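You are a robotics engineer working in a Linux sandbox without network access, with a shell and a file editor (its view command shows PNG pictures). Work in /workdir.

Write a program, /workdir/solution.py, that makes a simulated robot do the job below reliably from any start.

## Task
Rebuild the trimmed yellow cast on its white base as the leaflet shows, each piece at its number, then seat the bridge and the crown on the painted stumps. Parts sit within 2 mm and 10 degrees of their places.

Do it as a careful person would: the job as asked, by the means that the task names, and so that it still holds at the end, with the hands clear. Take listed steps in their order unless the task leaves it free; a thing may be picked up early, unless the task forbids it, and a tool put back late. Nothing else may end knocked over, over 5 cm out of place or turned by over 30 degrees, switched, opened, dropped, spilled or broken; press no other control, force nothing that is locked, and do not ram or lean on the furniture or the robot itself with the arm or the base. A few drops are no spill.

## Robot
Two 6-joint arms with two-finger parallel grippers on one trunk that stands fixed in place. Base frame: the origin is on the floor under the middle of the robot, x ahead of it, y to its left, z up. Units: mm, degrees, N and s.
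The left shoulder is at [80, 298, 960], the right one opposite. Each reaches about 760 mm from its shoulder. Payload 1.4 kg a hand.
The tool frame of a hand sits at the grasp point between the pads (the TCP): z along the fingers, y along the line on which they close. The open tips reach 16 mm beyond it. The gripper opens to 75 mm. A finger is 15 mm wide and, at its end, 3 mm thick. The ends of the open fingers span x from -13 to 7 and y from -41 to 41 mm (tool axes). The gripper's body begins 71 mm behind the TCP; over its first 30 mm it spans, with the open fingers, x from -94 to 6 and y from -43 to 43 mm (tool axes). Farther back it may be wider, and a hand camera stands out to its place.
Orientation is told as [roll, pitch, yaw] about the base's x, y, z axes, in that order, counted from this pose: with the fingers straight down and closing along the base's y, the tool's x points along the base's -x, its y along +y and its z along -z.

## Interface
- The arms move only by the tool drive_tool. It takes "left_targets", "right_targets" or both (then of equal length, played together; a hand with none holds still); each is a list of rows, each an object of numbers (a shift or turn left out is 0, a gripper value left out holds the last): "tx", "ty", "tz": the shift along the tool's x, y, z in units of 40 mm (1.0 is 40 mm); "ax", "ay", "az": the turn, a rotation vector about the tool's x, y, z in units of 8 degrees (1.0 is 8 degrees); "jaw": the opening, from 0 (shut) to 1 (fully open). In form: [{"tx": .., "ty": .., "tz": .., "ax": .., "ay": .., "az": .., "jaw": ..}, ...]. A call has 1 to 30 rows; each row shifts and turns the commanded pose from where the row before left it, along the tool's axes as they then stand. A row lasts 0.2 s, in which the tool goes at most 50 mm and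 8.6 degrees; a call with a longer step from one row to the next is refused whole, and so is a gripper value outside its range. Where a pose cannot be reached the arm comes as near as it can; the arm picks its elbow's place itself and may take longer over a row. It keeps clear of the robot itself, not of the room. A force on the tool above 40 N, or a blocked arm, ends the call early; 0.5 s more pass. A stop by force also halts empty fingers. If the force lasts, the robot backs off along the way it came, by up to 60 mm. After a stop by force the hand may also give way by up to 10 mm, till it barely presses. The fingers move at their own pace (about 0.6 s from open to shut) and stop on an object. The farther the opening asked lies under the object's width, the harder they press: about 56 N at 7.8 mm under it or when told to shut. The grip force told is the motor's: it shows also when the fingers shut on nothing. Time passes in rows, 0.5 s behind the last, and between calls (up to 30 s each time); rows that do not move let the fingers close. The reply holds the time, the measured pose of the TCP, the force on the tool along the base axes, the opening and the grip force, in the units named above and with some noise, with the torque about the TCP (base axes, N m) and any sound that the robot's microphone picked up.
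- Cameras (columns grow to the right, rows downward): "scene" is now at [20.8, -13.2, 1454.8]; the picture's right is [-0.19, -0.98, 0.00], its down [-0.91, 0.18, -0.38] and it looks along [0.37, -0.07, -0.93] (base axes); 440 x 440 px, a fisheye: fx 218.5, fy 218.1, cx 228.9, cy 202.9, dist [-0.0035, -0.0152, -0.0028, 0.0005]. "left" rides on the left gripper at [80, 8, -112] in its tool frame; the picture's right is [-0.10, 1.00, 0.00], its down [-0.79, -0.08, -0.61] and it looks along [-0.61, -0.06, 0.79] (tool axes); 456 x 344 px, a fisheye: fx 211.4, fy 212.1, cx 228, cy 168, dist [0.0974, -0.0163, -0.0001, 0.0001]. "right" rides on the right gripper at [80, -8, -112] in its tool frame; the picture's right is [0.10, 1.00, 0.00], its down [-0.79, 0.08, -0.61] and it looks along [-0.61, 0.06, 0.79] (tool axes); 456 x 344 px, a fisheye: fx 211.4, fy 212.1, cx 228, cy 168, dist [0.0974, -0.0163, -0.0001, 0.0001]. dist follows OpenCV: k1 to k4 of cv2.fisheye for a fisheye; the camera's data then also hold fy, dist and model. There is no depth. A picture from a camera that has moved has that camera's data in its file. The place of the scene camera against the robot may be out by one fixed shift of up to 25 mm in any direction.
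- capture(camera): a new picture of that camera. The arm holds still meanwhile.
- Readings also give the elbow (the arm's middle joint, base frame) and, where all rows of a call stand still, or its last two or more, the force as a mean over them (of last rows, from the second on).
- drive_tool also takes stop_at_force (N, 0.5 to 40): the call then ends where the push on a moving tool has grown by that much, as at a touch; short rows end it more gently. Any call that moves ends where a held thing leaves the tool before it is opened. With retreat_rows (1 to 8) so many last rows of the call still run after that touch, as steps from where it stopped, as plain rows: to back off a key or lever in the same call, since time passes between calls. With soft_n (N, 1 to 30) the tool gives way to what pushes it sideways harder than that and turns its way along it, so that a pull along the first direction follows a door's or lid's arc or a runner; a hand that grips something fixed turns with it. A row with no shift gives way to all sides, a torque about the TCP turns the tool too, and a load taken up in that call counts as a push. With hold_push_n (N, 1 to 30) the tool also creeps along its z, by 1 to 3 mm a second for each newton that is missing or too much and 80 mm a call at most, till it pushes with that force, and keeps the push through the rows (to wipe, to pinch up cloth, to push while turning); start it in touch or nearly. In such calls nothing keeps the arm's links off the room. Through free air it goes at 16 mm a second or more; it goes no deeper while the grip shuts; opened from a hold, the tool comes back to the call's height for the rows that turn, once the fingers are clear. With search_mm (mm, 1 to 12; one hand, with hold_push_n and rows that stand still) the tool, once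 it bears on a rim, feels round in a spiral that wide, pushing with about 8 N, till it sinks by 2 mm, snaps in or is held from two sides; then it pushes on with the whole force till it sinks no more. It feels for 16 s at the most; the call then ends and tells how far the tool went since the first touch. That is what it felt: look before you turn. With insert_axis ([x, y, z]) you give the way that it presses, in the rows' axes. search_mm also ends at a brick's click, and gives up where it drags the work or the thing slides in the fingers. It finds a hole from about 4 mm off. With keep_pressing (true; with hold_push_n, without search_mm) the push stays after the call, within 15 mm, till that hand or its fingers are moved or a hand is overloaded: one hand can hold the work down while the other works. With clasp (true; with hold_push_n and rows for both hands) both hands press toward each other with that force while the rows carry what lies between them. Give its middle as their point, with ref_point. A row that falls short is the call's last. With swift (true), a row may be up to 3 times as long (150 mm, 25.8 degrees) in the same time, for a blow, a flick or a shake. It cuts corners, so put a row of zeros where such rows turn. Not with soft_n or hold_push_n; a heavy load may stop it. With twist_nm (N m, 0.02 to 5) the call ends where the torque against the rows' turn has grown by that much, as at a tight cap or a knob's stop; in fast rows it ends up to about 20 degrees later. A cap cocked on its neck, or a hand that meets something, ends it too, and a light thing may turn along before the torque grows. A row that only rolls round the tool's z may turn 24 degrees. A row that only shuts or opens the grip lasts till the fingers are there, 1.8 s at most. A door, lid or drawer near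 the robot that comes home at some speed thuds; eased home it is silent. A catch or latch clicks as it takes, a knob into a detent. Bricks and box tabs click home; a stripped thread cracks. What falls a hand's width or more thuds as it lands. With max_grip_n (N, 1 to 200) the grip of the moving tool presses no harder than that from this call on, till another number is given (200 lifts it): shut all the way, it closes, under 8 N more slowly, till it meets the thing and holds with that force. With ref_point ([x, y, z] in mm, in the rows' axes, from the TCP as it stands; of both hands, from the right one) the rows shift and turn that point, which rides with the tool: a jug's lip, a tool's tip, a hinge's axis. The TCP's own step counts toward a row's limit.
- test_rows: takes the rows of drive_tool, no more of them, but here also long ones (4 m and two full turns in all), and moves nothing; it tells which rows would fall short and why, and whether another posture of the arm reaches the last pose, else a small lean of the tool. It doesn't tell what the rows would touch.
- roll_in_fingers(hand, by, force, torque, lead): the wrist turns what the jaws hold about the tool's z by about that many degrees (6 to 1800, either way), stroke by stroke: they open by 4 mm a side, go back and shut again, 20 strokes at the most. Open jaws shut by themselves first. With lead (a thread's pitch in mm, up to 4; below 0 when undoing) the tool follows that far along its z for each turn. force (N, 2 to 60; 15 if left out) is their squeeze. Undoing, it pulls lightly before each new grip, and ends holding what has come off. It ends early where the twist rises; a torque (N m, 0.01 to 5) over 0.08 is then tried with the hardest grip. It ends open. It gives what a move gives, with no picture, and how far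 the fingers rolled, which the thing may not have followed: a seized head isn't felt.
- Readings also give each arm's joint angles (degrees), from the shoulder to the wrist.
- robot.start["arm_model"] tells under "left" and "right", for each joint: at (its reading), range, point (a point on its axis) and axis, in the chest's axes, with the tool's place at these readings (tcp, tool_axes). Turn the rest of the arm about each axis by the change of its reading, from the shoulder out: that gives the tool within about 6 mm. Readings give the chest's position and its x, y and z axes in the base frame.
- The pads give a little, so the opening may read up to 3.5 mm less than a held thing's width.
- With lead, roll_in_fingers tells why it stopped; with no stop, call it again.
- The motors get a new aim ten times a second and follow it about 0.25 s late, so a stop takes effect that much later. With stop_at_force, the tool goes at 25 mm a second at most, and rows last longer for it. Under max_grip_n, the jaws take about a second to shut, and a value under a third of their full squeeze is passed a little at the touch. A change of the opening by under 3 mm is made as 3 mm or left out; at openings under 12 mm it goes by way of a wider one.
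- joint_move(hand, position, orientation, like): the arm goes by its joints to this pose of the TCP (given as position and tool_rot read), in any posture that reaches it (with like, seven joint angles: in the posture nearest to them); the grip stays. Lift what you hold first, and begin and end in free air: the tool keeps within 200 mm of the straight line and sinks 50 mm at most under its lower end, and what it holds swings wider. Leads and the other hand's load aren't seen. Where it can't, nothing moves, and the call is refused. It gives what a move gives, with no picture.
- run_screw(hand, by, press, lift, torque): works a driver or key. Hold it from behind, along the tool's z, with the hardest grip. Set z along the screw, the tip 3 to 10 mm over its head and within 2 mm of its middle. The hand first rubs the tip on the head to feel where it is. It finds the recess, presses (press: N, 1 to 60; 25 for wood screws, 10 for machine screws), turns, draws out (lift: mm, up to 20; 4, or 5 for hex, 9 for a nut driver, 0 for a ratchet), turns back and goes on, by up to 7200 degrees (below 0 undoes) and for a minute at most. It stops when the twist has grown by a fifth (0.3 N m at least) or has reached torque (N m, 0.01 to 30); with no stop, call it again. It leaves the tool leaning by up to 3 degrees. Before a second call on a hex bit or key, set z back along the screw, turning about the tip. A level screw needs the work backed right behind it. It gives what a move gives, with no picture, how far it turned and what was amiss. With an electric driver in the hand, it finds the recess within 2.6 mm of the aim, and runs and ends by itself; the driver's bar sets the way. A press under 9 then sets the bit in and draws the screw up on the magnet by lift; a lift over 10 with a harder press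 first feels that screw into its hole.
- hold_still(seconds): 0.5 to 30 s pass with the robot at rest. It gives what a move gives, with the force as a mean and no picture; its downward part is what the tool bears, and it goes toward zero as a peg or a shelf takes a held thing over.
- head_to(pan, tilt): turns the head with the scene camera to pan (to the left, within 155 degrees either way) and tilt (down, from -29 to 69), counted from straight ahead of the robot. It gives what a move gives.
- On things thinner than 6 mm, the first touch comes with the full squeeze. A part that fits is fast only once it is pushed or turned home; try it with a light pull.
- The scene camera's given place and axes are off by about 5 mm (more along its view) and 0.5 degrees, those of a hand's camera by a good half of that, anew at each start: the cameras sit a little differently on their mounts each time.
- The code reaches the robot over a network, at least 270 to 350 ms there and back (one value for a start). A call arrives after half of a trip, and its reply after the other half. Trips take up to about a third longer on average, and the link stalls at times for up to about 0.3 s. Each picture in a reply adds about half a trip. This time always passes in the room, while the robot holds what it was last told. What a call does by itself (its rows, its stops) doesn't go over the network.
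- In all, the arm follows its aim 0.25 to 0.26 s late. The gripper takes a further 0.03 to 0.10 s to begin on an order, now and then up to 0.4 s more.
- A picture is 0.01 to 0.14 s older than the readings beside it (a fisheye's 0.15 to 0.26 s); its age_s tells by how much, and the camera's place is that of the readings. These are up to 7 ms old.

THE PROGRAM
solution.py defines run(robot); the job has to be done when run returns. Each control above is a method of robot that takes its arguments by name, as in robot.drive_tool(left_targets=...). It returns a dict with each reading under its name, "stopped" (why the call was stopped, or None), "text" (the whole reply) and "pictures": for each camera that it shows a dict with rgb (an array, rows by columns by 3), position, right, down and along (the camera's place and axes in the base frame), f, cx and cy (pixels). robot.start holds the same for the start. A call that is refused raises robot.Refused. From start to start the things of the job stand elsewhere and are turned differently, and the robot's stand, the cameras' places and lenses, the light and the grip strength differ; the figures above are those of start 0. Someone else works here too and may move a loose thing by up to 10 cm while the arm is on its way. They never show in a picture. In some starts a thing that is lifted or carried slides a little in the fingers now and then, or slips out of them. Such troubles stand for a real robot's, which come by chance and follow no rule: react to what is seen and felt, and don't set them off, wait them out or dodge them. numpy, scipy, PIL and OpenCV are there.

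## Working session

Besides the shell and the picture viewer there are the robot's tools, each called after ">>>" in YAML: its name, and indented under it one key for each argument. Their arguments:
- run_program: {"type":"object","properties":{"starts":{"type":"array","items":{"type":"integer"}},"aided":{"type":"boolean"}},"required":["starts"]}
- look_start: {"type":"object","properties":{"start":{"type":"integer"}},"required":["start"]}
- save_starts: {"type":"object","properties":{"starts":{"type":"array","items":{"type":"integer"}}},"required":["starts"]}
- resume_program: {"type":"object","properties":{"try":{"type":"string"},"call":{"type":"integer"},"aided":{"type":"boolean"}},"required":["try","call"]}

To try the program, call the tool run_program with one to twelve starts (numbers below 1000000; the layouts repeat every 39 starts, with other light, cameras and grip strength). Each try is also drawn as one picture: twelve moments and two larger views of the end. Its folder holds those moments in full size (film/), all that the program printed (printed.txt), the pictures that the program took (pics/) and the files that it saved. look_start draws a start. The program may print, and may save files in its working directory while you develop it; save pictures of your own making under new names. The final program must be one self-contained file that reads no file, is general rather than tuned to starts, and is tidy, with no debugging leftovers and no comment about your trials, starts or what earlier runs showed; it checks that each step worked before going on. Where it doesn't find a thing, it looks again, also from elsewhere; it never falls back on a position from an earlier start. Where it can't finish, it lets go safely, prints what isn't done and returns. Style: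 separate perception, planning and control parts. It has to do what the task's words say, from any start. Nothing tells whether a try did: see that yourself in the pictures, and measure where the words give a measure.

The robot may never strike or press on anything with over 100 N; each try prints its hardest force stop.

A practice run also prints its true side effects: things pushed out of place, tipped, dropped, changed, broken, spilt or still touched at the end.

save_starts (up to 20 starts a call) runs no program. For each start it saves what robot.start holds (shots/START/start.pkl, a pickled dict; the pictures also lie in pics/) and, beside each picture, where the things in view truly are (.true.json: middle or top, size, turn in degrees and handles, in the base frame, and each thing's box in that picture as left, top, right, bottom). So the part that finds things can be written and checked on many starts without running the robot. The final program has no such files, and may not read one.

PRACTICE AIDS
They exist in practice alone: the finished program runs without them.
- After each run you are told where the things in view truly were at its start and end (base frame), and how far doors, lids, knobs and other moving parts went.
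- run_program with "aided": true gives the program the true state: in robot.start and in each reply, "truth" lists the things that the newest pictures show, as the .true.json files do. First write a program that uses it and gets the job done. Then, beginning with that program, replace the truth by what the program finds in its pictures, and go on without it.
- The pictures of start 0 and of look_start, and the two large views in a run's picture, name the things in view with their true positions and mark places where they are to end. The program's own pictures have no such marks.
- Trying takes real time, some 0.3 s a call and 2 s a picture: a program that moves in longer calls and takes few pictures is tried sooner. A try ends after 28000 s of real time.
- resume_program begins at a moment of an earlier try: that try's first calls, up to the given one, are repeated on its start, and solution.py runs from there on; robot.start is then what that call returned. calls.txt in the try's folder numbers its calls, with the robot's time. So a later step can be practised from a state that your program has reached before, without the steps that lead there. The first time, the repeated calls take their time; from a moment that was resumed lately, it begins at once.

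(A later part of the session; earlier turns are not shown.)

```bash
cd /workdir && cat src/45_survey.py src/47_following.py
```

```text
# ======================================================================================
# Perception: the survey of the bench, and telling which part lies how.
# ======================================================================================

CELL = 3.0
GRID = level_grid((490, 0), (390, 540), CELL, BENCH)
CLUTTER = 58.0


def cell_of(points):
    index = np.round((points[..., :2] - GRID[0, 0, :2]) / CELL).astype(int)
    return np.clip(index[..., 0], 0, GRID.shape[0] - 1), np.clip(index[..., 1], 0, GRID.shape[1] - 1)


def disc(radius):
    size = 2 * int(round(radius)) + 1
    return cv2.getStructuringElement(cv2.MORPH_ELLIPSE, (size, size))


def white_gains(picture, base):
    """The gains that make the top of the base neutral."""
    points = apply(base, level_grid((0, 0), 28, 2, 0))
    colours = picture.sample(picture.project(points)).reshape(-1, 3)
    colours = colours[(colours.min(1) > 45) & (colours.max(1) < 250)]
    return np.median(colours / colours[:, 1:2], 0) / np.exp([0.01, 0, -0.02]) if len(colours) > 100 else np.ones(3)


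class Survey:
    """Gathers what pictures tell of each cell of the bench: how low it is free, and its colour."""

    LEVELS = np.array([0, 8, RACK_TOP, 24, 34, 46])
    RANGE = 340.0
    # Where parts are sought: their material, and the height of their middle on the bench or in a rack.
    LAYERS = (("yellow", 6.0), ("yellow", 17.0), ("porcelain", 4.5), ("porcelain", 26.0))

    def __init__(self):
        self.free = np.zeros((len(self.LEVELS),) + GRID.shape[:2], np.uint8)
        self.wood, self.seen = np.zeros((2,) + GRID.shape[:2], np.uint8)
        self.cleared = np.full(GRID.shape[:2], CLUTTER)
        self.ayes, self.noes = np.zeros((2, len(self.LAYERS)) + GRID.shape[:2], np.uint8)

    def add(self, picture):
        def at(height, mask):
            points = GRID + [0, 0, height]
            near = np.linalg.norm(points - picture.camera[:3, 3], axis=2) < self.RANGE
            pixels = picture.project(points[near])
            whole = np.round(pixels[picture.covers(pixels)]).astype(int)
            near[near] = picture.covers(pixels)
            values = np.zeros(near.shape + mask.shape[2:], np.uint8)
            values[near] = mask[whole[:, 1], whole[:, 0]]
            return values

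        masks = {name: np.uint8(picture.map_of(name) > 0.45) for name in ("bench", "wood", "yellow", "porcelain")}
        green = picture.rgb[..., 1]
        masks["bench"] &= green > max(50, 0.55 * np.percentile(np.r_[0, green[masks["bench"] > 0]], 80))
        bench, ground = cv2.erode(masks["bench"], disc(1)), cv2.erode(masks["bench"] | masks["wood"], disc(1))
        self.free += np.maximum.accumulate([at(level, ground if level >= RACK_TOP else bench) for level in self.LEVELS])
        self.wood += at(RACK_TOP, masks["wood"])
        self.seen += at(0, np.uint8(green > 30))
        masks["porcelain"] &= picture.rgb.min(2) > 40
        for layer, (material, height) in enumerate(self.LAYERS):
            mask = ndimage.grey_opening(masks[material], 2)
            votes = at(height, np.dstack([cv2.dilate(mask, disc(1)), ground & (1 - cv2.dilate(mask, disc(3)))]))
            self.ayes[layer] += votes[..., 0]
            self.noes[layer] += votes[..., 1]

    def forget(self, middle, radius):
        """Drops what was seen of parts near a point."""
        near = np.linalg.norm(GRID[..., :2] - middle[:2], axis=2) < radius
        self.ayes[:, near] = self.noes[:, near] = 0

    def bench(self):
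        """The cells where the bench is bare."""
        bare = cv2.morphologyEx(np.uint8(self.free[0] >= np.maximum(2, 0.3 * self.seen)), cv2.MORPH_OPEN, disc(1))
        labels, count = ndimage.label(bare)
        return (np.bincount(labels.ravel()) > 150)[labels] & (bare > 0)

    def racks(self):
        """The cells of the wooden racks, with what stands on them."""
        wood = cv2.morphologyEx(np.uint8((self.wood >= 2) & (self.free[0] <= self.wood // 3)), cv2.MORPH_OPEN, disc(2))
        labels, count = ndimage.label(cv2.morphologyEx(wood, cv2.MORPH_CLOSE, disc(7)) & np.uint8(self.free[0] <= 2 + self.wood // 3))
        return ndimage.binary_fill_holes((np.bincount(labels.ravel()) > 150)[labels] & (labels > 0))

    def extent(self):
        """The cells within the outline of the bench, as far as it was seen."""
        cells = np.zeros(GRID.shape[:2], np.uint8)
        if self.bench().any():
            cv2.fillConvexPoly(cells, cv2.convexHull(np.argwhere(self.bench())[:, ::-1].astype(np.int32)), 1)
        return cv2.dilate(cells, disc(1)) > 0

    def heights(self):
        """An upper bound of how high things stand in each cell; nothing stands beside the bench."""
        heights = np.r_[self.LEVELS, CLUTTER][(self.free < 2).sum(0)]
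        heights[self.racks()] = RACK_TOP
        return np.where(cv2.erode(np.uint8(self.extent()), disc(4)) | ~self.bench().any(), heights, 0)

    def spots(self, material):
        """The places that show a material from several sides, the clearest first."""
        layers = [k for k, layer in enumerate(self.LAYERS) if layer[0] == material]
        ayes, noes = self.ayes[layers].astype(np.float32), self.noes[layers].astype(np.float32)
        scores = ndimage.gaussian_filter((ayes - noes) / (ayes + noes + 1.5), (0, 0.8, 0.8)) * self.extent()
        if material == "porcelain":
            around = np.float32(disc(8)) - np.pad(disc(5), 3)
            scores[0] *= cv2.filter2D(np.float32(self.bench() | self.racks()), -1, around / around.sum()) > 0.7
            scores[1] *= cv2.erode(np.uint8(self.racks()), disc(2))
        score, spots = scores.max(0), []
        while score.max() > 0.25 and len(spots) < 20:
            cell = np.unravel_index(score.argmax(), score.shape)
            spots.append(GRID[cell] + [0, 0, self.LAYERS[layers[scores[(slice(None), *cell)].argmax()]][1]])
            score[np.linalg.norm(GRID - GRID[cell], axis=2) < 16] = 0
        return spots

    def rack_heading(self, point):
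        """The heading of the rack under a point, whose y runs along it toward that point, or None."""
        labels = ndimage.label(self.racks())[0]
        cells = GRID[(labels == labels[cell_of(point)]) & (labels > 0)]
        if len(cells) * CELL ** 2 < 0.4 * np.prod(RACK_SIZE):
            return None
        middle, size, angle = cv2.minAreaRect(np.float32(cells[:, :2]))
        angle += 90 * (size[0] > size[1])
        return angle + 180 * (turn("z", angle)[:2, 1] @ (point[:2] - middle) < 0)


# The surfaces that cannot be told from a part's material by their colour.
ALIKE = {"yellow": ("yellow", "red", "green", "blue"), "porcelain": ("porcelain", "white", "hidden", "black")}


def paler_than_wood(picture):
    """How far each pixel is less warm than the wood around it, which some lights leave nearly as pale as porcelain."""
    rgb = np.maximum(cv2.GaussianBlur(picture.rgb, (0, 0), 0.6), 0) + 4
    warmth = np.log(rgb[..., 0] / rgb[..., 2])
    woody = np.float32((warmth > 0.2) & (warmth < 0.6) & (rgb[..., 0] > rgb[..., 1]) & (rgb[..., 1] > 25))
    wood = (cv2.blur(woody * warmth, (41, 41)) + 0.036) / (cv2.blur(woody, (41, 41)) + 0.08)
    return np.clip(1.1 + 5 * wood - 10 * warmth, 0, 1)


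def colour_map(picture, material):
    """How far each pixel looks like a part of that material, its painted stump included."""
    if material == "porcelain":
        return cv2.morphologyEx(picture.map_of(material) * paler_than_wood(picture), cv2.MORPH_OPEN, disc(1))
    likest = np.max([picture.map_of(colour) for colour in ALIKE[material]], 0)
    background = np.maximum(picture.map_of("bench"), picture.map_of("wood"))
    return np.maximum(likest, cv2.morphologyEx(likest, cv2.MORPH_CLOSE, disc(2)) * np.clip(1.5 - 2 * background, 0, 1))


class Patch:
    """What a view shows of a material around a point, squared to the line of sight, to match outlines with."""

    STEP, HALF = 0.7, 36

    def __init__(self, view, material, point, reach):
        self.eye, self.point, self.margin = view.camera[:3, 3], point, int(reach / self.STEP)
        self.distance, along = np.linalg.norm(point - self.eye), unit(point - self.eye)
        across = unit(np.cross(along, view.camera[:3, 1]))
        self.axes = np.array([across, np.cross(along, across), along])
        cells = np.arange(-self.HALF - self.margin, self.HALF + self.margin + 1) * self.STEP
        points = point + np.dstack(np.meshgrid(cells, cells)) @ self.axes[:2]
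        pixels = view.picture.pixels(apply(inverse(view.camera), points))
        depth, known, _ = (a.reshape(pixels.shape[:2]) for a in view.meets(view.others, pixels.reshape(-1, 2)))
        telling = view.picture.covers(pixels) & (depth > self.distance - 8) & ~np.isin(known, ALIKE[material])
        telling &= view.gloom(view.picture.sample(pixels)) < 0.5
        colour = cv2.dilate(view.picture.sample(pixels, colour_map(view.picture, material)), disc(1))
        self.gains = np.float32(np.clip(4 * (colour - 0.35), -1, 1) * telling)
        self.penalty = 0.15 * ((np.mgrid[-self.margin:self.margin + 1, -self.margin:self.margin + 1] * self.STEP) ** 2).sum(0)

    def match(self, lumps):
        """The area (square mm) that convex lumps explain where they fit best, and the shift to there."""
        middle, mask = middle_of(np.vstack(lumps)), np.zeros((2 * self.HALF + 1,) * 2, np.uint8)
        aside = (self.point - middle) @ self.axes[:2].T @ self.axes[:2]
        for points in lumps:
            local = (points + aside - self.eye) @ self.axes.T
            cells = local[:, :2] / local[:, 2:] * self.distance / self.STEP + self.HALF
            cv2.fillConvexPoly(mask, cv2.convexHull(np.int32(16 * cells)), 1, shift=4)
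        scores = cv2.matchTemplate(self.gains, np.float32(mask), cv2.TM_CCORR) * self.STEP ** 2 - self.penalty
        row, column = np.unravel_index(scores.argmax(), scores.shape)
        move = (np.array([column, row]) - self.margin) * self.STEP @ self.axes[:2]
        return scores[row, column], aside + move * ((middle - self.eye) @ self.axes[2]) / self.distance


def number_contrast(view, pose, side):
    """How much darker than its face the number's place shows on the outer (-1) or inner (1) face, or None."""
    normal = side * pose[:3, 1]
    if normal @ unit(view.camera[:3, 3] - pose[:3, 3]) < 0.4:
        return None
    points = apply(inverse(view.camera) @ pose @ shift(0, 7 * side, 5) @ turn("x", 90), level_grid((0, 0), (1.8, 2.7), 0.3, 0))
    red = view.picture.sample(view.picture.pixels(points))[..., 0]
    return 1 - np.percentile(red, 12) / max(np.percentile(red, 88), 1)


def hollowness(view, part, pose, brightness):
    """How much darker than some brightness, and less green than a shaded wall, the hollows show that face the camera."""
    local = inverse(view.camera) @ pose
    if unit(local[:3, 3]) @ local[:3, 2] < 0.2:
        return []
    points = [apply(local, (outline + outline.mean(0)) / 2) for outline, _, _ in part.shape.marks]
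    red, green, _ = view.picture.sample(view.picture.pixels(np.array(points))).mean(1).T + 4
    return list(1 - red / (brightness + 4) + 2.5 * np.clip(np.log(red / green), -0.2, 0.06))


def groove_contrast(view, pose):
    """How much more a groove shows along the top of an upright crown than across it."""
    points = apply(inverse(view.camera) @ pose, level_grid((0, 0), 3.0, 0.5, 6.0))
    shades = np.log(view.picture.sample(view.picture.pixels(points))[..., 0] + 4)
    along, across = ((line[:-8] + line[8:]) / 2 - line[4:-4] for line in (shades[2:-2].mean(0), shades[:, 2:-2].mean(1)))
    return along.max() - across.max()


def agreement(part, fit, views):
    """How well a fitted part explains the views: by its edges, its area, its stump's colour, and its number or hollows."""
    overlaps, stump, signs = [], [], []
    for view, pose in zip(views, fit.poses):
        corners = view.picture.pixels(apply(inverse(view.camera) @ pose, part.hull))
        grid = np.moveaxis(np.mgrid[tuple(slice(int(low) - 8, int(high) + 9) for low, high in zip(corners.min(0), corners.max(0)))], 0, -1)
        _, material, index = (a.reshape(grid.shape[:2]) for a in view.meets([(part.shape, pose)] + view.others, grid.reshape(-1, 2)))
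        drawn = (index >= 0) & view.picture.covers(grid)
        near = (cv2.dilate(np.uint8(drawn), disc(8)) > 0) & (drawn | ~np.isin(material, ALIKE[part.material])) & view.picture.covers(grid)
        seen = near & (view.picture.sample(grid, colour_map(view.picture, part.material)) > 0.35)
        drawn &= seen | (view.gloom(view.picture.sample(grid)) < 0.5)
        overlaps.append((drawn & seen).sum() / ((drawn | seen).sum() + 1))
        for colour in ("red", "green", "blue"):
            painted = (seen if part in PIECES else drawn) & (view.picture.sample(grid, view.picture.map_of(colour)) > 0.4)
            due = drawn & (material == colour)
            stump.append([(painted & due).sum(), (painted | due).sum()])
        if part in PIECES:
            contrasts = [(side, number_contrast(view, pose, side)) for side in (-1, 1)]
            signs += [-side * np.clip(contrast - 0.2, -0.15, 0.15) for side, contrast in contrasts if contrast is not None]
        elif drawn.any() and not view.shaded:
            brightness = np.percentile(view.picture.sample(grid)[drawn, 0], 85)
            signs += [np.clip(2 * (value - 0.5), -0.3, 0.3) for value in hollowness(view, part, pose, brightness)]
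            if part is CROWN and lean(pose) < 15:
                top = max(hollowness(view, part, pose @ shift(0, 0, 7) @ turn("x", 180), brightness) + [0.3])
                signs.append(0.1 + np.clip(groove_contrast(view, pose), -0.08, 0.08) - min(top - 0.3, 0.3))
    matched, due = np.sum(stump + [[10, 10]], 0)
    return np.mean(overlaps) + 0.5 * fit.support + 0.3 * (matched / due - 1) + np.sum(signs) / max(1, len(signs))


SURE = 0.9


@dataclass
class Find:
    """A part as it was found, in a rack or not, with the height of the surface that bears it, if one does.

    It is sure if it agreed well with the views in which it was first found.
    """
    part: Part
    pose: np.ndarray
    racked: bool = False
    floor: float = BENCH
    score: float = 0.0
    sure: bool = True

    @property
    def middle(self):
        return apply(self.pose, self.part.middle)

    def lumps(self):
        """The convex lumps of it that can show."""
        return [apply(self.pose, points) for points in self.part.shape.parts if not self.racked or points[:, 2].min() > -1]

    def seen_in(self, view):
        """That view, with the rack as one more body that hides things."""
        return replace(view, others=view.others + [(self.part.rack, self.pose)] * self.racked)

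    def unseen_faces(self, sides):
        """The directions from which its number or its hollow shows, unless it was seen from such a side already."""
        faces = [self.pose[:3, 1], -self.pose[:3, 1]] if self.part in PIECES else [-self.pose[:3, 2]] * int(lean(self.pose) > 45)
        return [] if any(face @ side > 0.55 for face in faces for side in sides) else faces

    def turned_like(self, pose):
        """The find, or for a loose crown, which looks alike both ways round, the one of them that is nearer to a pose."""
        reverse = self.part is CROWN and not self.racked and pose is not None and np.sum(self.pose[:3, :2] * pose[:3, :2]) < 0
        return replace(self, pose=self.pose @ turn("z", 180 * reverse))

    def moved_to(self, pose, score=0.0):
        """The find at a fitted pose, put back on what bears it."""
        if self.racked or (self.floor is not None and lean(self.pose) < 1):
            pose = shift(*pose[:2, 3], self.pose[2, 3]) @ turn("z", heading(pose))
        elif self.floor is not None:
            rest = max(self.part.rests, key=lambda rest: rest[2, :3] @ pose[2, :3])
            if self.part in PIECES and rest[2, :3] @ pose[2, :3] > np.cos(np.radians(10)):
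                pose = turned_to(pose, turn("z", heading(pose @ inverse(rest))) @ rest, self.part.middle)
            pose = shift(0, 0, self.floor - apply(pose, self.part.hull)[:, 2].min()) @ pose
        return replace(self, pose=pose, score=score)

    def on_floor(self, floor, pose, eye):
        """The find on a floor of another height, in the line of sight in which an eye saw it at a pose."""
        sight = apply(pose, self.part.middle) - eye
        middle = eye + sight * (self.middle[2] + floor - self.floor - eye[2]) / sight[2]
        return replace(self, pose=shift(*middle - self.middle) @ self.pose, floor=floor)


def level_shift(views, point, moves, damping):
    """The level shift of a point that agrees best with those that the views show across their lines of sight."""
    sights = [unit(point - view.camera[:3, 3]) for view in views]
    rows = np.vstack([(np.eye(3) - np.outer(sight, sight))[:, :2] for sight in sights])
    return np.r_[np.linalg.solve(rows.T @ rows + damping * np.eye(2), rows.T @ np.concatenate(moves)), 0]


def refit(guess, views, patches, across, up, tilt, yaw):
    """Fits a find anew, from where its outline matches the views' colours; it may be off by those spreads."""
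    moves = np.array([patch.match(guess.lumps())[1] for patch in patches])
    step = level_shift(views, guess.middle, moves, (up ** 2 + 0.5) / across ** 2)
    start = guess.moved_to(shift(*step) @ guess.pose)
    sights = unit([start.middle - view.camera[:3, 3] for view in views])
    rest = moves - step - ((moves - step) * sights).sum(1, keepdims=True) * sights
    views = [start.seen_in(view) for view in views]
    prior = information((across, across, up), (tilt, tilt, yaw))
    fit = fit_shape(guess.part.shape, start.pose, prior, views, (4, 3, 2), guess.pose, rest)
    discord = np.mean([np.sum((pose - fit.pose)[:3, 3] ** 2) for pose in fit.poses])
    return guess.moved_to(fit.pose, agreement(guess.part, fit, views) - 0.003 * discord), fit


def identify(parts, views, point, racked, floor, yaws):
    """Which of the parts, all of one material, lies at a point and how: the likely finds, the best first."""
    patches = [Patch(view, parts[0].material, point, 13) for view in views]
    guesses = []
    for part in parts:
        for rest in [shift(0, 0, part.racked - RACK_TOP - part.foot) @ part.upright] if racked else part.rests:
            finds = [Find(part, shift(*point[:2], floor) @ turn("z", yaw) @ rest, racked, floor) for yaw in yaws]
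            area = np.array([sum(patch.match(find.lumps())[0] for patch in patches) for find in finds])
            best = (area >= np.maximum(np.roll(area, 1), np.roll(area, -1))) | (len(yaws) < 8)
            guesses += [(area[k], finds[k]) for k in np.flatnonzero(best & (area > 15 * len(views)))]
    guesses.sort(key=lambda item: -item[0])
    ranks = [sum(other.part is find.part for _, other in guesses[:k]) for k, (_, find) in enumerate(guesses)]
    guesses = [guesses[k] for k in np.argsort(np.arange(len(ranks)) + 3.0 * np.array(ranks))[:8 + 2 * len(parts)]]
    tilt, yaw = (2, 4) if parts[0] in PIECES else (8, 1)

    def fitted(guesses):
        return sorted((refit(guess, views, patches, 7, 1.0, tilt if lean(guess.pose) > 1 else 0.4, yaw if len(yaws) < 8 else 15)[0]
                       for guess in guesses), key=lambda find: -find.score)

    finds = fitted(guess for _, guess in guesses)
    if finds and finds[0].part is CROWN and finds[0].score > 0.6 and not racked:
        # The crown's outline is much the same however it lies.
        return fitted(Find(CROWN, shift(*finds[0].middle[:2], floor) @ turn("z", yaw) @ rest, False, floor)
                      for rest in CROWN.rests for yaw in range(0, 180 if abs(rest[2, 2]) > 0.9 else 360, 30))
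    return finds


def lies_otherwise(find, view):
    """Whether a view is explained much better by another way of lying than the find's."""
    rivals = [] if find.racked or find.part not in PIECES else identify([find.part], [view], find.middle, False, find.floor, range(0, 360, 15))
    return any(rival.score > find.score + 0.08 and abs(rival.pose[2, :3] @ find.pose[2, :3]) < 0.7 for rival in rivals)


# ======================================================================================
# Perception: following a part into the fingers and onto its seat.
# ======================================================================================

def in_frame(view, frame, more=()):
    """A view in another frame, with more bodies that may hide things."""
    bodies = [(shape, inverse(frame) @ pose) for shape, pose in list(view.others) + list(more)]
    return replace(view, camera=inverse(frame) @ view.camera, others=bodies)


def track_held(view, part, held, down):
    """Fits a held part in a view in the tool's frame. Returns the fit, its score, and whether the part has slid.

    One view hardly tells how far off a part is, or how it is pitched. So only a shift across the
    line of sight shows a slide, which is taken to go mostly downward. Porcelain looks like the
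    base behind it, so its slide has to show in its edges too.
    """
    steady = fit_shape(part.shape, held, information((0.4, 0.4, 0.4), (1.0, 0.6, 2.0)), [view], (3, 2))
    options = [(agreement(part, steady, [view]), 0.0, steady)]
    across, down = unit(np.cross((0, 1, 0), apply(held, part.middle) - view.camera[:3, 3])), unit(down * [1, 0, 1])
    spread = np.diag([1.0, 0.3, 1.0]) + 9 * np.outer(down, down)
    prior = information(1.0, (1.0, 0.6, 2.0))
    prior[:3, :3] = np.linalg.inv(spread)
    for slide, angle in itertools.product((0, -3, 3, -6, 6), (0,) if steady.support > 0.35 or part is CROWN else (0, -14, 14, -28, 28)):
        turned = shift(*PAD_MIDDLE) @ turn("y", angle) @ shift(*-PAD_MIDDLE) @ held
        guess = shift(*slide * spread @ across / (across @ spread @ across)) @ turned
        fit = fit_shape(part.shape, guess, prior, [view], (4, 3, 2), turned)
        seen = abs(change_between(held, fit.pose)[:3] @ across)
        score = agreement(part, fit, [view]) if seen > 1.2 or angle else 0.0
        if score > 0.8 and (part in PIECES or fit.support > max(0.78, steady.support + 0.2)):
            options.append((score, 0.1 + 0.01 * seen + 0.25 * bool(angle), fit))
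    score, doubt, fit = max(options, key=lambda option: option[0] - option[1])
    note(kind='held',steady=(steady.support,options[0][0],change_between(held,steady.pose)),free=[(s,d,f.support,change_between(held,f.pose)) for s,d,f in options[1:]]) #DEV
    return fit, score, doubt > 0


def fit_seated(views, base, part, seated):
    """Fits a part where it should sit. Returns its pose in the frame of its seat, and how well that agrees."""
    others, local = [other for other in seated if other is not part], []
    for view in (replace(view, steadiness=information(1e-3, 1e-3)) for view in views):
        fit = follow_base(in_frame(view, np.eye(4), [(part.shape, base @ part.seat)]), base, others, 3.5)
        if fit.support > 0.5:
            local.append(in_frame(view, fit.pose @ part.seat, [(cast_shape(tuple(others)), fit.pose)]))
            local[-1].steadiness = information(0.04, 0.1)
    if not local:
        raise BaseMoved("the base is not where it was")
    fits = []
    for height in np.linspace(0, part.entry, 4):
        across, askew = 0.02 + 0.05 * height, 0.3 + 0.2 * height
        prior = information((across, across, 2.0), (askew, 2.0 if part is BRIDGE else askew, askew))
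        fits.append(fit_shape(part.shape, shift(0, 0, height), prior, local, (4, 3, 2)))
    scores = [agreement(part, fit, local) - 0.004 * fit.pose[2, 3] for fit in fits]
    return fits[np.argmax(scores)].pose, max(scores)


def strays(view, base, seated):
    """The points over the base where a view shows yellow that does not belong there, the largest first."""
    points = apply(base, level_grid((0, 0), 50, 1, 5))
    pixels = view.picture.project(points)
    known = view.meets([(cast_shape(tuple(seated)), base)] + view.others, pixels.reshape(-1, 2))[1].reshape(pixels.shape[:2])
    bare = cv2.erode(np.uint8(np.isin(known, ("white", "hidden")) & view.picture.covers(pixels)), disc(2)) > 0
    crowd, spots = ndimage.uniform_filter(np.float32(bare & (view.picture.sample(pixels, view.picture.map_of("yellow")) > 0.4)), 9), []
    while crowd.max() > 0.35 and len(spots) < 3:
        spots.append(points[np.unravel_index(crowd.argmax(), crowd.shape)])
        crowd[np.linalg.norm(points - spots[-1], axis=2) < 16] = 0
    return spots


def sits_right(offset, score, height=1.1, angle=7.0, least=0.85):
    """Whether a fit on its seat shows a part there, no higher or more askew than that."""
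    return score > least and offset[2, 3] < height and separation(np.eye(4), offset)[1] < angle
```

```bash
cd /workdir && cat src/57_grips.py src/50_room.py
```

```text
# ======================================================================================
# Planning: how to grip a part, and where to put it down for another grip.
# ======================================================================================

PICK_PLAY, RELEASE_PLAY = 14.0, 9.0


@dataclass
class Grips:
    """Ways to hold a part: the tool's poses in the part's frame, the widths held, and how poor each grip is."""
    poses: np.ndarray
    widths: np.ndarray
    costs: np.ndarray
    rough: bool = False

    def __getitem__(self, index):
        return Grips(self.poses[index], self.widths[index], self.costs[index], self.rough)


def grips_across(part, frame):
    """The grips that close along the y axis of a frame on the part, rated by how the pads bear."""
    step, half, far = 0.5, 90, 1e5
    x, z = np.meshgrid(*[np.arange(-half, half + 1) * step] * 2, indexing="ij")
    faces = []
    for side in (1, -1):
        eye = apply(frame, (0, side * far, 0))
        distance, _ = part.shape.cast(eye, unit(apply(frame, np.c_[x.ravel(), 0 * x.ravel(), z.ravel()]) - eye))
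        faces.append(np.maximum(far - distance, -99).reshape(x.shape).astype(np.float32))
    pad = np.array([(u, v) for v in np.arange(15.5, -4, -1.2) for u in np.arange(5.7, v - 21.7, -1.2)])
    places = np.stack(np.meshgrid(*[np.arange(-10, 10.1, 1.0)] * 2, indexing="ij"), -1)
    found = []
    for angle, flip in itertools.product(np.arange(-180, 180, 7.5), (0, 180)):
        axes = turn("y", angle) @ turn("z", flip) @ FINGERS_DOWN
        points = places[:, :, None] + (pad - PAD_MIDDLE[::2]) @ axes[:3:2, :3:2].T
        cells = np.round(points / step).astype(int) + half
        heights = np.array([face[cells[..., 0], cells[..., 1]] for face in faces])
        tops = heights.max(-1)
        bearing = np.clip(1 - (tops[..., None] - heights) / 0.9, 0, 1) * (heights > -99)
        bearing /= bearing.sum(-1, keepdims=True) + 1e-9
        centres = bearing @ pad
        spreads = (np.einsum("sijp,pa,pb->sijab", bearing, pad, pad, optimize=True) - centres[..., None] * centres[..., None, :]).mean(0)
        apart = (centres[0] - centres[1])[..., None]
        skew = (apart * np.linalg.solve(spreads + 0.5 * np.eye(2), apart)).sum((-1, -2))
        size = np.maximum(np.linalg.det(spreads), 0) ** 0.25
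        cliff = tops.sum(0) - ndimage.minimum_filter(tops.sum(0), 5, mode="nearest")
        u, v = np.moveaxis(centres.mean(0), -1, 0)
        brink = np.maximum(4.0 - np.minimum.reduce([16 - v, 6.5 - u, (u - v + 21.7) / 1.4]), 0)
        quality = (size + ndimage.minimum_filter(size, 3)) / 2 * np.exp(-1.2 * skew - 0.4 * np.clip(cliff - 0.5, 0, 3) - 0.2 * brink)
        passes = (np.max(faces, (1, 2))[:, None, None] - tops).max(0) < PICK_PLAY / 3
        for i, j in np.argwhere((quality > 0.5) & passes):
            tool = frame @ shift(places[i, j, 0], (tops[0, i, j] - tops[1, i, j]) / 2, places[i, j, 1]) @ axes @ shift(*-PAD_MIDDLE)
            found.append((tool, tops[:, i, j].sum(), quality[i, j], apply(tool, (u[i, j], 0, v[i, j]))))
    return found


def tip_heights(tools, widths):
    """The height of the lowest point of the open fingers."""
    return carried(tools, PAD_CORNERS)[..., 2].min(-1) - np.abs(tools[..., 2, 1]) * (widths + PICK_PLAY + 6) / 2


def fair_grips(tools, widths, floor):
    """Which tool poses come from above, close about level and keep the fingers over a floor."""
    return (tip_heights(tools, widths) > floor + 0.3) & (tools[:, 2, 2] < -0.55) & (np.abs(tools[:, 2, 1]) < 0.5)


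def beside_neighbour(part, tools, widths):
    """Which grips keep the fingers off the piece that was seated last while a piece goes in."""
    other = PIECES[max(PIECES.index(part) - 1, 0)] if part in PIECES else part
    if other is part:
        return np.ones(len(tools), bool)
    points = finger_points(0.0)
    points = points[points[:, 2] > 0]
    points = points + (widths[:, None, None] - 1) / 2 * np.repeat([[0, -1, 0], [0, 1, 0]], len(points) // 2, 0)
    points = carried(inverse(other.seat) @ part.seat @ lifted(tools, 0.55 * part.entry), points)
    return np.concatenate([other.shape.distance(some).min(1) for some in np.array_split(points, 40)]) > 1.3


@functools.lru_cache(maxsize=None)
def grips_of(part):
    """The fair grips of a part: across the arch, along it and, on a wide part, over its height."""
    body = shift(0, 0, 5)
    turns = [turn("z", yaw) for yaw in ((0, 45, 90, 135) if part is CROWN else (0, 90))]
    if part.wide:
        x, y, _ = part.hull[part.hull[:, 0].argmax()] - part.hull[part.hull[:, 0].argmin()]
        turns = [turn("z", yaw) for yaw in (-16, -8, 0, 8, 16, 90 + np.degrees(np.arctan2(y, x)))] + [turn("x", 90)]
    poses, widths, quality, contacts = map(np.array, zip(*(grip for axes in turns for grip in grips_across(part, body @ axes))))
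    fair = [fair_grips(pose @ poses, widths, 0.0) for pose in [shift(0, 0, -0.27 * part.entry), shift(0, 0, 2.9)] + part.rests + part.leans]
    fair += [fair_grips(pose @ poses, widths, -1.2) for pose in (part.rests[1:3] if part in PIECES else part.rests[1:] + part.leans)]
    usual = quality[fair[0] & (poses[:, 2, 2] < -0.9) & (np.abs(poses[:, 1, 1]) > 0.9)].max()
    costs = 2.0 * np.maximum(np.log(usual / quality), -0.05) + 0.07 * np.linalg.norm(contacts - body[:3, 3], axis=1)
    costs += 3 * np.abs(poses[:, 0, 1] * poses[:, 1, 1]) * (part is CROWN)
    fair.append(fair[0] & (costs < 2.5))
    fair[-1][fair[-1]] = beside_neighbour(part, poses[fair[-1]], widths[fair[-1]])
    classes = np.unique(poses[:, :3, :3].round(2).reshape(-1, 9), axis=0, return_inverse=True)[1].ravel()
    keep = np.zeros(len(costs), bool)
    for first, second in itertools.combinations_with_replacement(fair, 2):
        order = np.array([k for k in np.lexsort((costs, classes)) if first[k] and second[k] and costs[k] < 2.5 + 2 * part.wide], int)
        keep[order[np.arange(len(order)) - np.searchsorted(classes[order], classes[order]) < 4]] = True
    return Grips(poses, widths, costs)[keep]


def rough_grips(find, floor):
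    """Grips from all sides that merely pinch a part where it lies, and may turn it as they close."""
    shape = find.part.shape
    points, centre = apply(find.pose, np.vstack([shape.points[::4], shape.corners])), apply(find.pose, centre_of_mass(shape))
    found = []
    for aside in (-4, 0, 4):
        tools = upright_tool(*(a.ravel() for a in np.meshgrid(np.arange(0, 360, 10), np.arange(-48, 37, 7), (-16, -8, 0, 8, 16))))
        across = (points - centre) @ tools[:, :3, 1].T
        widths = np.ptp(across, axis=0)
        middles = centre + tools[:, :3, 1] * (across.max(0) - widths / 2)[:, None] + aside * np.cross(tools[:, :3, 1], (0, 0, 1))
        tools[:, :3, 3] = middles - tools[:, :3, :3] @ PAD_MIDDLE
        tools = lifted(tools, np.maximum(floor + 0.6 - tip_heights(tools, widths), -3))
        x, y, z = np.moveaxis(np.float32(points - tools[:, None, :3, 3]) @ np.float32(tools[:, :3, :3]), -1, 0)
        on_pad = (z < 13.5) & (z > -8) & (x < 4) & (x > z - 19)
        contacts = []
        for side in (1, -1):
            height = np.where(on_pad, side * y, -99)
            bearing = np.clip(height - height.max(1, keepdims=True) + 1.2, 0, 1)
            contacts.append(np.stack([(bearing * axis).sum(1) / bearing.sum(1) for axis in (x, y, z)], -1))
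        span = contacts[0] - contacts[1]
        skew = np.hypot(span[:, 0], span[:, 2]) / np.maximum(span[:, 1], 0.1)
        costs = 4 * skew + 0.03 * widths + 0.5 * np.minimum(widths - span[:, 1], 4) + 2 * np.abs(tools[:, 2, 1])
        found.append([values[(span[:, 1] > 4) & (skew < 0.6)] for values in (inverse(find.pose) @ tools, widths, costs)])
    return Grips(*map(np.concatenate, zip(*found)), True)


@functools.lru_cache(maxsize=None)
def prospects_of(part):
    """Directions of a part, the one that ends up on top if it is let go with each one up, and the cost of that.

    It rolls downhill into a rest. A fair grip leads on from there, but for a wide piece only if it leans or lies on that end.
    """
    heights = np.linspace(-1, 1, 1500)
    angles = np.pi * (3 - np.sqrt(5)) * np.arange(len(heights))
    ups = np.c_[np.sqrt(1 - heights ** 2)[:, None] * np.c_[np.cos(angles), np.sin(angles)], heights]
    apart = np.degrees(np.arccos(np.clip(ups @ ups.T, -1, 1)))
    levels = (ups @ (centre_of_mass(part.shape) - part.hull).T).max(1)
    ends = np.where(apart < 8, levels, np.inf).argmin(1)
    for _ in range(6):
        ends = ends[ends]
    turns = np.select([ups[ends, 2] > 0.6, ups[ends, 2] > -0.7], [0.0, 0.8], 1.8)
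    if part.wide and part in PIECES:
        turns = np.where(np.max([ups[ends] @ rest[2, :3] for rest in part.rests if lean(rest) < 60], 0) > 0.57, 0.0, 4.0)
    for _ in range(4):
        likely = (apart < 12) @ turns / (apart < 12).sum(1)
        turns = np.minimum(turns, 1 + np.where(apart[ends] < 74, likely, np.inf).min(1))
    return KDTree(ups), ups[ends], 4 * likely + 0.1 * (levels - levels[ends])


def view_costs(tools):
    """How poorly the camera tells where a part is on the bench: it should not look along it."""
    eyes = unit(carried(tools, camera_mount("left")[None, :3, 3] * [1, 0, 1])[:, 0] - carried(tools, PAD_MIDDLE[None])[:, 0])
    return np.float32(6 * np.maximum(0.55 - eyes[:, 2], 0))


def lowest_seen(part, pose, floor):
    """A point near the lower end of what shows of a part."""
    return np.r_[apply(pose, part.middle)[:2], max(floor, apply(pose, part.hull)[:, 2].min()) + 3]


def hover_rise(tools, part, pose):
    """How far over its grips of a lying or standing part the open hand is clear of it."""
    return apply(pose, part.hull)[:, 2].max() + 15 - carried(tools, PAD_CORNERS)[..., 2].min(-1)


def lifted(tools, rise):
    tools = np.array(tools)
    tools[..., 2, 3] += rise
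    return tools


def squared(held, grip):
    """A part's pose in the tool's frame as flat pads leave it: off the grip that was meant only along them."""
    pad = shift(*PAD_MIDDLE)
    slip = to_twist(inverse(pad) @ held @ grip @ pad) * [1, 0, 1, 0, 1, 0]
    return pad @ from_twist(slip) @ inverse(grip @ pad)


def poised(part, rest):
    """The pose to let a part go at. A curved piece overhangs its peg inward, and would rock over from a lean outward."""
    return rest @ turn("x", -2.0 * (part.wide and part in PIECES and lean(rest) < 1))


def landing_beside(part, seated):
    """A place in the frame of a part's seat where it lands flat, clear of the hole and of its neighbours."""
    if part not in PIECES:
        return np.array([0.0, -2.8])
    index, across = PIECES.index(part), np.zeros(3)
    for other, end, way in zip((index - 1, index + 1), ENDS[index], (1, -1)):
        if 0 <= other < len(PIECES) and PIECES[other] in seated:
            across += way * (inverse(part.seat) @ arch_pose(end))[:3, 0]
    return (3.0 * across + [0, -3.0, 0])[:2]


def landing_heights(part, seated, points, places):
    """How high over its home a part bears on the cast beside its hole, at places in its seat's frame; points move with it."""
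    step, half, far = 0.5, 40, 1e5
    grid, eye = apply(part.seat, level_grid((0, 0), half, step, 0)), apply(part.seat, (0, 0, far))
    tops = far - cast_shape(tuple(seated)).cast(eye, unit(grid - eye).reshape(-1, 3))[0].reshape(grid.shape[:2])
    cells = np.clip(np.round((places[..., None, :2] + points[:, :2] + half) / step).astype(int), 0, len(tops) - 1)
    return np.maximum((tops[cells[..., 0], cells[..., 1]] - points[:, 2]).max(-1), part.entry)


def toll(lack, give):
    """The cost of going beyond a bound, by a lack of at most some give."""
    return np.where(lack < give, 2.0 * np.maximum(lack, 0), np.inf)


def reach_costs(calibrations, tools, rises, give=0.0):
    """The strain on the arms at tool poses and at some heights over them."""
    costs = np.zeros((len(calibrations),) + tools.shape[:-2])
    for cost, calibration in zip(costs, calibrations):
        for rise in rises:
            joints = calibration.joints_for(lifted(tools, rise))
            margin = calibration.kinematics.margin(joints)
            strain = 0.06 * np.maximum(11 - margin, 0) + 0.12 * np.maximum(44 - joints[..., 2], 0) + np.abs(joints[..., 4] - 90) / 150
            cost[...] = np.maximum(cost, strain + toll((3 - margin) / 2, give))
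    return costs


def add_crowding(room, part, costs, tools, openings, least, wanted, give=0.0):
    """Adds the cost of the room that the hand lacks to those of the costs that are finite."""
    live = np.flatnonzero(np.isfinite(costs).any(0))
    for opening in np.unique(np.round(openings[live] * 2)):
        some = live[np.round(openings[live] * 2) == opening]
        body, tips = room.clearance(tools[some], opening / 2, part)
        lack = 0.04 * np.maximum(16 - body, 0) + 0.3 * np.maximum(wanted - tips, 0)
        costs[:, some] += lack + toll(np.maximum((7 - body) / 3, 2 * (least - tips)), give)


class Planner:
    """Finds the grip that takes a part to its seat, if need be by way of the bench and further grips.

    Costs come as arrays with a row for each arm and a column for each grip.
    """

    STAGE_COST, ROUGH_COST, SEAT_HOVER, GIVE = 3.0, 6.0, 33.0, 1.4

    def __init__(self, part, room, calibrations, shunned, staged, give):
        self.part, self.room, self.calibrations, self.grips = part, room, calibrations, grips_of(part)
        self.shunned, self.staged, self.give = shunned, staged, give
        self.own = self.own_costs(self.grips)
        self.finish = self.seat_costs(self.grips)
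        self.stages, self.table, self.checked = [], np.zeros((0,) + self.own.shape), []
        self.dimness = None
        others = [rest for rest in part.rests[1:] if lean(rest) < 60 or not (part.wide and part in PIECES)]
        self.unused_rests = [part.rests[:1], part.leans + others]

    def own_costs(self, grips):
        """The costs of the grips themselves; they grow with each time that a like one was taken."""
        costs = np.tile(grips.costs, (len(self.calibrations), 1))
        for arm, grip in self.shunned:
            costs[arm] += np.clip(np.einsum("nij,ij->n", grips.poses[:, :3, :3], grip[:3, :3]) - 2.5, 0, 0.4) * 2.5
        return costs

    def start_costs(self, grips, find, floor):
        return self.own_costs(grips) + self.rest_costs(grips, find.pose, floor) + view_costs(find.pose @ grips.poses)

    def seat_costs(self, grips, give=0.0):
        """The costs of seating the part; a grip that has been taken already is allowed some give."""
        part, seat, give = self.part, self.room.base @ self.part.seat, max(give, self.give)
        tools, hover = seat @ grips.poses, self.SEAT_HOVER + part.foot - part.seat[2, 3]
        sight = unit(carried(grips.poses, self.calibrations[0].mount[None, :3, 3] * [1, 0, 1])[:, 0])
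        slant, tilt = np.degrees(np.arccos(np.clip([sight[:, 2], -grips.poses[:, 2, 2]], -1, 1)))
        low = carried(tools, PAD_CORNERS)[..., 2].min(-1) - self.room.base[2, 3]
        costs = (reach_costs(self.calibrations, tools, (0, hover), give) + 0.012 * tilt
< truncated lines 270-290 >
...   + (0 if thorough else toll((7 - body[fair]) / 3, np.inf)))
        if thorough:
            openings = grips.widths + PICK_PLAY
            for opening, least, wanted in ((openings, 0.5, 3), (grips.widths - 1, 0.0, 0)):
                add_crowding(self.room, self.part, costs, lifted(tools, np.maximum(4 - tips, 0)), opening, least, wanted, give)
            add_crowding(self.room, self.part, costs, lifted(tools, 30), openings, 3, 0, give)
            live, foot = np.isfinite(costs).any(0), lowest_seen(self.part, pose, floor)
            for rise in (0, 25):
                eyes = (lifted(tools[live], rise) @ self.calibrations[0].mount)[:, :3, 3]
                costs[:, live] += 0.3 * self.room.hidden(foot, eyes, self.part)
        return costs

    def repeats(self, ups):
        """How often the part has been let go with about each of those directions of it up."""
        return sum((ups @ pose[2, :3] > 0.95 for pose in self.staged), np.zeros(ups.shape[:-1]))

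    def prospects(self, ups):
        """The costs of letting the part go, and fall as it will, with those directions of it up."""
        known, ends, costs = prospects_of(self.part)
        nearest = known.query(ups)[1]
        again = sum(ends[nearest] @ ends[known.query(pose[2, :3])[1]] > 0.95 for pose in self.staged)
        return costs[nearest] + self.repeats(ups) + 2.5 * again

    def clear_spots(self, near):
        """Clear spots of the bench, each with the cost of changing the grip there."""
        room_left = ndimage.distance_transform_edt(self.room.open_bench) * CELL
        for find in self.room.loose.values():
            if find.part is not self.part:
                room_left = np.minimum(room_left, np.linalg.norm(GRID[..., :2] - find.middle[:2], axis=2) - 15)
        reach = np.min([np.linalg.norm((GRID - c.kinematics.root)[..., :2], axis=2) for c in self.calibrations], 0)
        merit = np.minimum(room_left, 60) - 0.15 * np.maximum(reach - 420, 0) - 0.3 * np.maximum(290 - GRID[..., 0], 0)
        merit[room_left < 24] = -np.inf
        spots = []
        while len(spots) < 9 and np.isfinite(merit.max()):
            cell = np.unravel_index(merit.argmax(), merit.shape)
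            merit[np.linalg.norm(GRID - GRID[cell], axis=2) < 55] = -np.inf
            way = np.linalg.norm(GRID[cell] - near) + np.linalg.norm(GRID[cell] - self.room.base[:3, 3])
            spots.append((GRID[cell], self.STAGE_COST + way / 1000 + 0.01 * max(50 - room_left[cell], 0)))
        return spots

    def add_stages(self, rests, near):
        """Adds the poses of those rests on clear spots to the places for a change of grip. Some rests are apt to topple."""
        for (spot, cost), (rank, rest) in itertools.product(self.clear_spots(near), enumerate(rests)):
            cost += 0.02 * rank ** 2 + 1.5 * (lean(rest) > 135 or 15 < lean(rest) < 80) + (0.3 + 0.7 * (lean(rest) > 1)) * self.repeats(rest[2, :3])
            self.stages += [(shift(*spot) @ turn("z", yaw) @ rest, cost) for yaw in range(0, 360, 20)]
        rows = [np.float32(self.rest_costs(self.grips, pose, BENCH, False)) for pose, _ in self.stages[len(self.table):]]
        self.table = np.array(list(self.table) + rows, np.float32).reshape((-1,) + self.own.shape)
        self.checked += [False] * len(rows)
        self.dimness = np.array([view_costs(pose @ self.grips.poses) for pose, _ in self.stages])[:, None]

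    def values(self):
        """What is left to pay from each stage on, and from each grip on."""
        fees, value, onward = np.array([cost for _, cost in self.stages]), self.finish, np.zeros(0)
        for _ in range(4 if self.stages else 0):
            onward = fees + (self.table + self.dimness + np.float32(self.own + value)).min((1, 2))
            value = np.minimum(self.finish, (self.table + np.float32(onward)[:, None, None]).min(0))
        return onward, value

    def solve(self, near, choose):
        """The first step of the cheapest plan; choose gives that step, its cost, and the stage that it leads to."""
        while True:
            for _ in range(40):
                onward, value = self.values()
                step, cost, stage = choose(onward, value)
                if not np.isfinite(cost) or stage is None or self.checked[stage]:
                    break
                self.table[stage], self.checked[stage] = self.rest_costs(self.grips, self.stages[stage][0], BENCH), True
            if cost < (np.inf if self.stages or not self.unused_rests else self.STAGE_COST + 1):
                return step
            if not self.unused_rests:
                raise NoGrip("no grip takes the %s to its seat" % self.part.name)
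            self.add_stages(self.unused_rests.pop(0), near)

    def first_grip(self, find):
        """The arm's index and the grip for a part where it was found; a rough one, if no other leads to the seat."""
        floor = self.room.base[2, 3] if find.floor is None else find.floor
        start = self.start_costs(self.grips, find, floor)

        def choose(onward, value):
            arm, grip = np.unravel_index((start + value).argmin(), start.shape)
            staged = value[arm, grip] < self.finish[arm, grip]
            return (arm, self.grips[grip]), (start + value)[arm, grip], (self.table[:, arm, grip] + onward).argmin() if staged else None

        if not np.isfinite(self.finish).any():
            raise NoGrip("no grip takes the %s to its seat" % self.part.name)
        if find.sure and start.min() < self.ROUGH_COST:
            with contextlib.suppress(NoGrip):
                return self.solve(find.middle, choose)
        rough = rough_grips(find, floor)
        self.staged.append(find.pose)
        ups = np.einsum("ti,nji->tnj", upright_tool(0, np.arange(-42, 36, 7))[:, 2, :3], rough.poses[:, :3, :3])
        costs = self.start_costs(rough, find, floor) + self.prospects(ups).min(0)
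        if not np.isfinite(costs).any():
            return self.solve(find.middle, choose)
        arm, grip = np.unravel_index(costs.argmin(), costs.shape)
        return arm, rough[grip]

    def destination(self, arm, held, width, near, must_stage=False):
        """Where to put down a part that an arm holds, or None if it can go to its seat."""
        grip = Grips(inverse(held)[None], np.array([width]), np.zeros(1))
        direct = np.inf if must_stage else self.seat_costs(grip, self.GIVE)[arm, 0]
        if np.isfinite(direct) and (not self.stages or direct < self.STAGE_COST + 1):
            return None

        def choose(onward, _):
            best = (None, direct, None)
            for stage in np.argsort(onward):
                if onward[stage] >= best[1]:
                    break
                pose = self.stages[stage][0]
                if onward[stage] + self.rest_costs(grip, pose, BENCH, False)[arm, 0] < best[1]:
                    cost = onward[stage] + self.rest_costs(grip, pose, BENCH, True)[arm, 0]
                    best = min(best, (pose, cost, stage), key=lambda item: item[1])
            return best

        return self.solve(near, choose)

    def dropping_place(self, arm, held, width, near):
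        """A pose on the bench at which an arm can let go of a part, however it holds it, with good prospects."""
        grip = Grips(inverse(held)[None], np.array([width]), np.zeros(1))
        poses = upright_tool(*(a.ravel() for a in np.meshgrid(np.arange(0, 360, 20), np.arange(-49, 43, 7), (-16, -8, 0, 8, 16)))) @ held
        poses[:, :3, 3] = -poses[:, :3, :3] @ self.part.middle
        poses = lifted(poses, -carried(poses, self.part.hull)[..., 2].min(-1))
        tools = shift(0, 0, BENCH) @ poses @ inverse(held)
        fair = fair_grips(tools, width, BENCH - 1 - self.give) & (carried(tools, HAND_CORNERS)[..., 2].min(-1) > BENCH + 7)
        poses, options = poses[fair], []
        for spot, cost in self.clear_spots(near):
            tools = shift(*spot) @ poses @ inverse(held)
            costs = reach_costs([self.calibrations[arm]], tools, (0, 30), self.give)[0] + self.prospects(poses[:, 2, :3])
            options += zip(cost + costs + np.abs(tools[:, 2, 1]), shift(*spot) @ poses)
        options = sorted((option for option in options if np.isfinite(option[0])), key=lambda option: option[0])
        for first in range(0, min(len(options), 600), 40):
            cost, pose = min(((cost + self.rest_costs(grip, pose, BENCH)[arm, 0], pose) for cost, pose in options[first:first + 40]),
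                             key=lambda option: option[0])
            if np.isfinite(cost):
                return pose
        raise NoGrip("there is no place to put the %s down" % self.part.name)


# ======================================================================================
# Planning: what stands in the way.
# ======================================================================================

def box_surface(low, high, spacing):
    """Points all over the faces of a box."""
    axes = [np.linspace(a, b, max(2, int(np.ceil((b - a) / spacing)) + 1)) for a, b in zip(low, high)]
    points = np.array(list(itertools.product(*axes)))
    return points[(np.isclose(points, low) | np.isclose(points, high)).any(1)]


HAND_BODY = np.vstack([box_surface((-94, -45, -88), (6, 45, -71), 18), box_surface((-94, -60, -130), (6, 60, -101), 30),
                       box_surface((-84, -40, -270), (-4, 40, -160), 45),
                       box_surface((62, -24, -132), (100, 24, -94), 16), box_surface((20, -12, -150), (50, 12, -125), 30)])
HAND_CORNERS = HAND_BODY[ConvexHull(HAND_BODY).vertices]


def finger_points(opening):
    """Points on the fingers, close together near the tips."""
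    z = np.array([16, 13, 10, 6, 1, -5, -12, -21, -32, -45, -58.0])
    cuts = np.array(FINGER_CUTS)[::-1]
    back, inner, outer = (np.interp(z, cuts[:, 0], cuts[:, k]) for k in (1, 2, 3))
    x = np.linspace(back, FINGER_FRONT + 0.5, 6)
    return np.vstack([np.stack(np.broadcast_arrays(x, side * (opening / 2 + y), z), -1).reshape(-1, 3)
                      for side in (-1, 1) for y in (inner, outer)])


def carried(poses, points):
    """Points of the tool at each of a stack of tool poses."""
    return points @ np.swapaxes(poses[..., :3, :3], -1, -2) + poses[..., None, :3, 3]


class Room:
    """The bench, the leaflet with the wall behind it, the base, the parts, the other clutter and the robot's trunk."""

    def __init__(self):
        self.leaflet, self.leaflet_doubt = None, 40.0
        self.base = None
        self.loose, self.last_seen = {}, {}
        self.seated = []
        self.survey = Survey()
        self.heights = self.wide_heights = np.full(GRID.shape[:2], CLUTTER)
        self.open_bench = np.zeros(GRID.shape[:2], bool)

    def lose(self, part, pose):
        """Notes that a part is no longer known to lie anywhere, and the pose that it last had."""
        self.loose.pop(part, None)
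        self.last_seen[part] = pose

    def map_heights(self, unknown=()):
        """Takes over the survey's heights, less the known parts; the unknown spots count as tall."""
        heights, racks = self.survey.heights(), self.survey.racks()
        self.open_bench = self.survey.bench()
        for find in self.loose.values():
            outline = cv2.convexHull(np.c_[cell_of(apply(find.pose, find.part.hull))][:, ::-1].astype(np.int32))
            under = cv2.dilate(cv2.fillConvexPoly(np.zeros(heights.shape, np.uint8), outline, 1), disc(2)) > 0
            self.survey.cleared[under] = np.where(racks[under] | find.racked, RACK_TOP, 0)
        heights = np.minimum(heights, self.survey.cleared)
        self.open_bench |= self.survey.cleared == 0
        for spot in unknown:
            under = np.linalg.norm(GRID[..., :2] - spot[:2], axis=2) < 20
            heights[under] = np.maximum(heights[under], 36)
            self.open_bench &= ~under
        heights[self.from_rim(GRID) < 4] = 0
        heights[self.from_leaflet(GRID + [0, 0, 10]) + self.leaflet_doubt < 3] = 0
        heights = ndimage.grey_opening(np.float32(heights), 2)
        self.heights, self.wide_heights = cv2.dilate(heights, disc(1)), cv2.dilate(heights, disc(5))

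    def bodies(self, ignore=None):
        """The shapes and poses of the parts, but for one."""
        return ([(find.part.shape, find.pose) for find in self.loose.values() if find.part is not ignore]
                + [(part.shape, self.base @ part.seat) for part in self.seated if part is not ignore])

    def from_leaflet(self, points):
        x, y, z = np.moveaxis(apply(inverse(self.leaflet), points), -1, 0)
        slope = np.radians(LEAFLET_LEAN)
        face = (z - 7.5) * np.sin(slope) - y * np.cos(slope)
        board = np.maximum.reduce([np.abs(x) - LEAFLET_WIDTH / 2, face, -y - 3, z - 7.5 - LEAFLET_LENGTH * np.cos(slope)])
        return np.minimum(board, LEAFLET_DEPTH - 20 - y) - self.leaflet_doubt

    def from_rim(self, points):
        """How far points are outside the base, as seen from above."""
        return np.linalg.norm(points[..., :2] - self.base[:2, 3], axis=-1) - 51

    def from_base(self, points):
        """The base's table overhangs its foot."""
        outside, z = self.from_rim(points), points[..., 2] - self.base[2, 3]
        return np.maximum(z, np.minimum(outside + 7, np.maximum(outside, -20 - z)))

    @staticmethod
    def from_trunk(points):
        return np.maximum(points[..., 0] - 165, points[..., 2] - 920)

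    def distances(self, points, ignore=None, wide=False):
        """About how far each point is from everything but the ignored part."""
        heights = self.wide_heights if wide else self.heights
        distance = np.minimum.reduce([points[..., 2] - BENCH - heights[cell_of(points)],
                                      self.from_leaflet(points), self.from_base(points), self.from_trunk(points)])
        low = points[..., 2] < BENCH + BASE_HEIGHT + 45
        points, nearest = points[low], distance[low]
        for shape, pose in self.bodies(ignore):
            near = ((points - pose[:3, 3]) ** 2).sum(-1) < 48 ** 2
            if near.any():
                nearest[near] = np.minimum(nearest[near], shape.distance(apply(inverse(pose), points[near])))
        distance[low] = nearest
        return distance

    def hidden(self, point, eyes, ignore=None, near=16):
        """How deep things may reach into the lines of sight from some eyes to a point, but for those near it."""
        points = point + np.multiply.outer(np.arange(near, 100, 6.0), unit(eyes - point))
        return np.clip(-self.distances(points, ignore).min(0), 0, 15)

    def clearance(self, poses, opening, ignore=None, load=None):
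        """For tool poses: the room left to the hand's body, and to its fingers and their load."""
        fingers = finger_points(opening) if load is None else np.vstack([finger_points(opening), load])
        return [self.distances(carried(poses, points), ignore, wide).min(-1) for points, wide in ((HAND_BODY, True), (fingers, False))]
```

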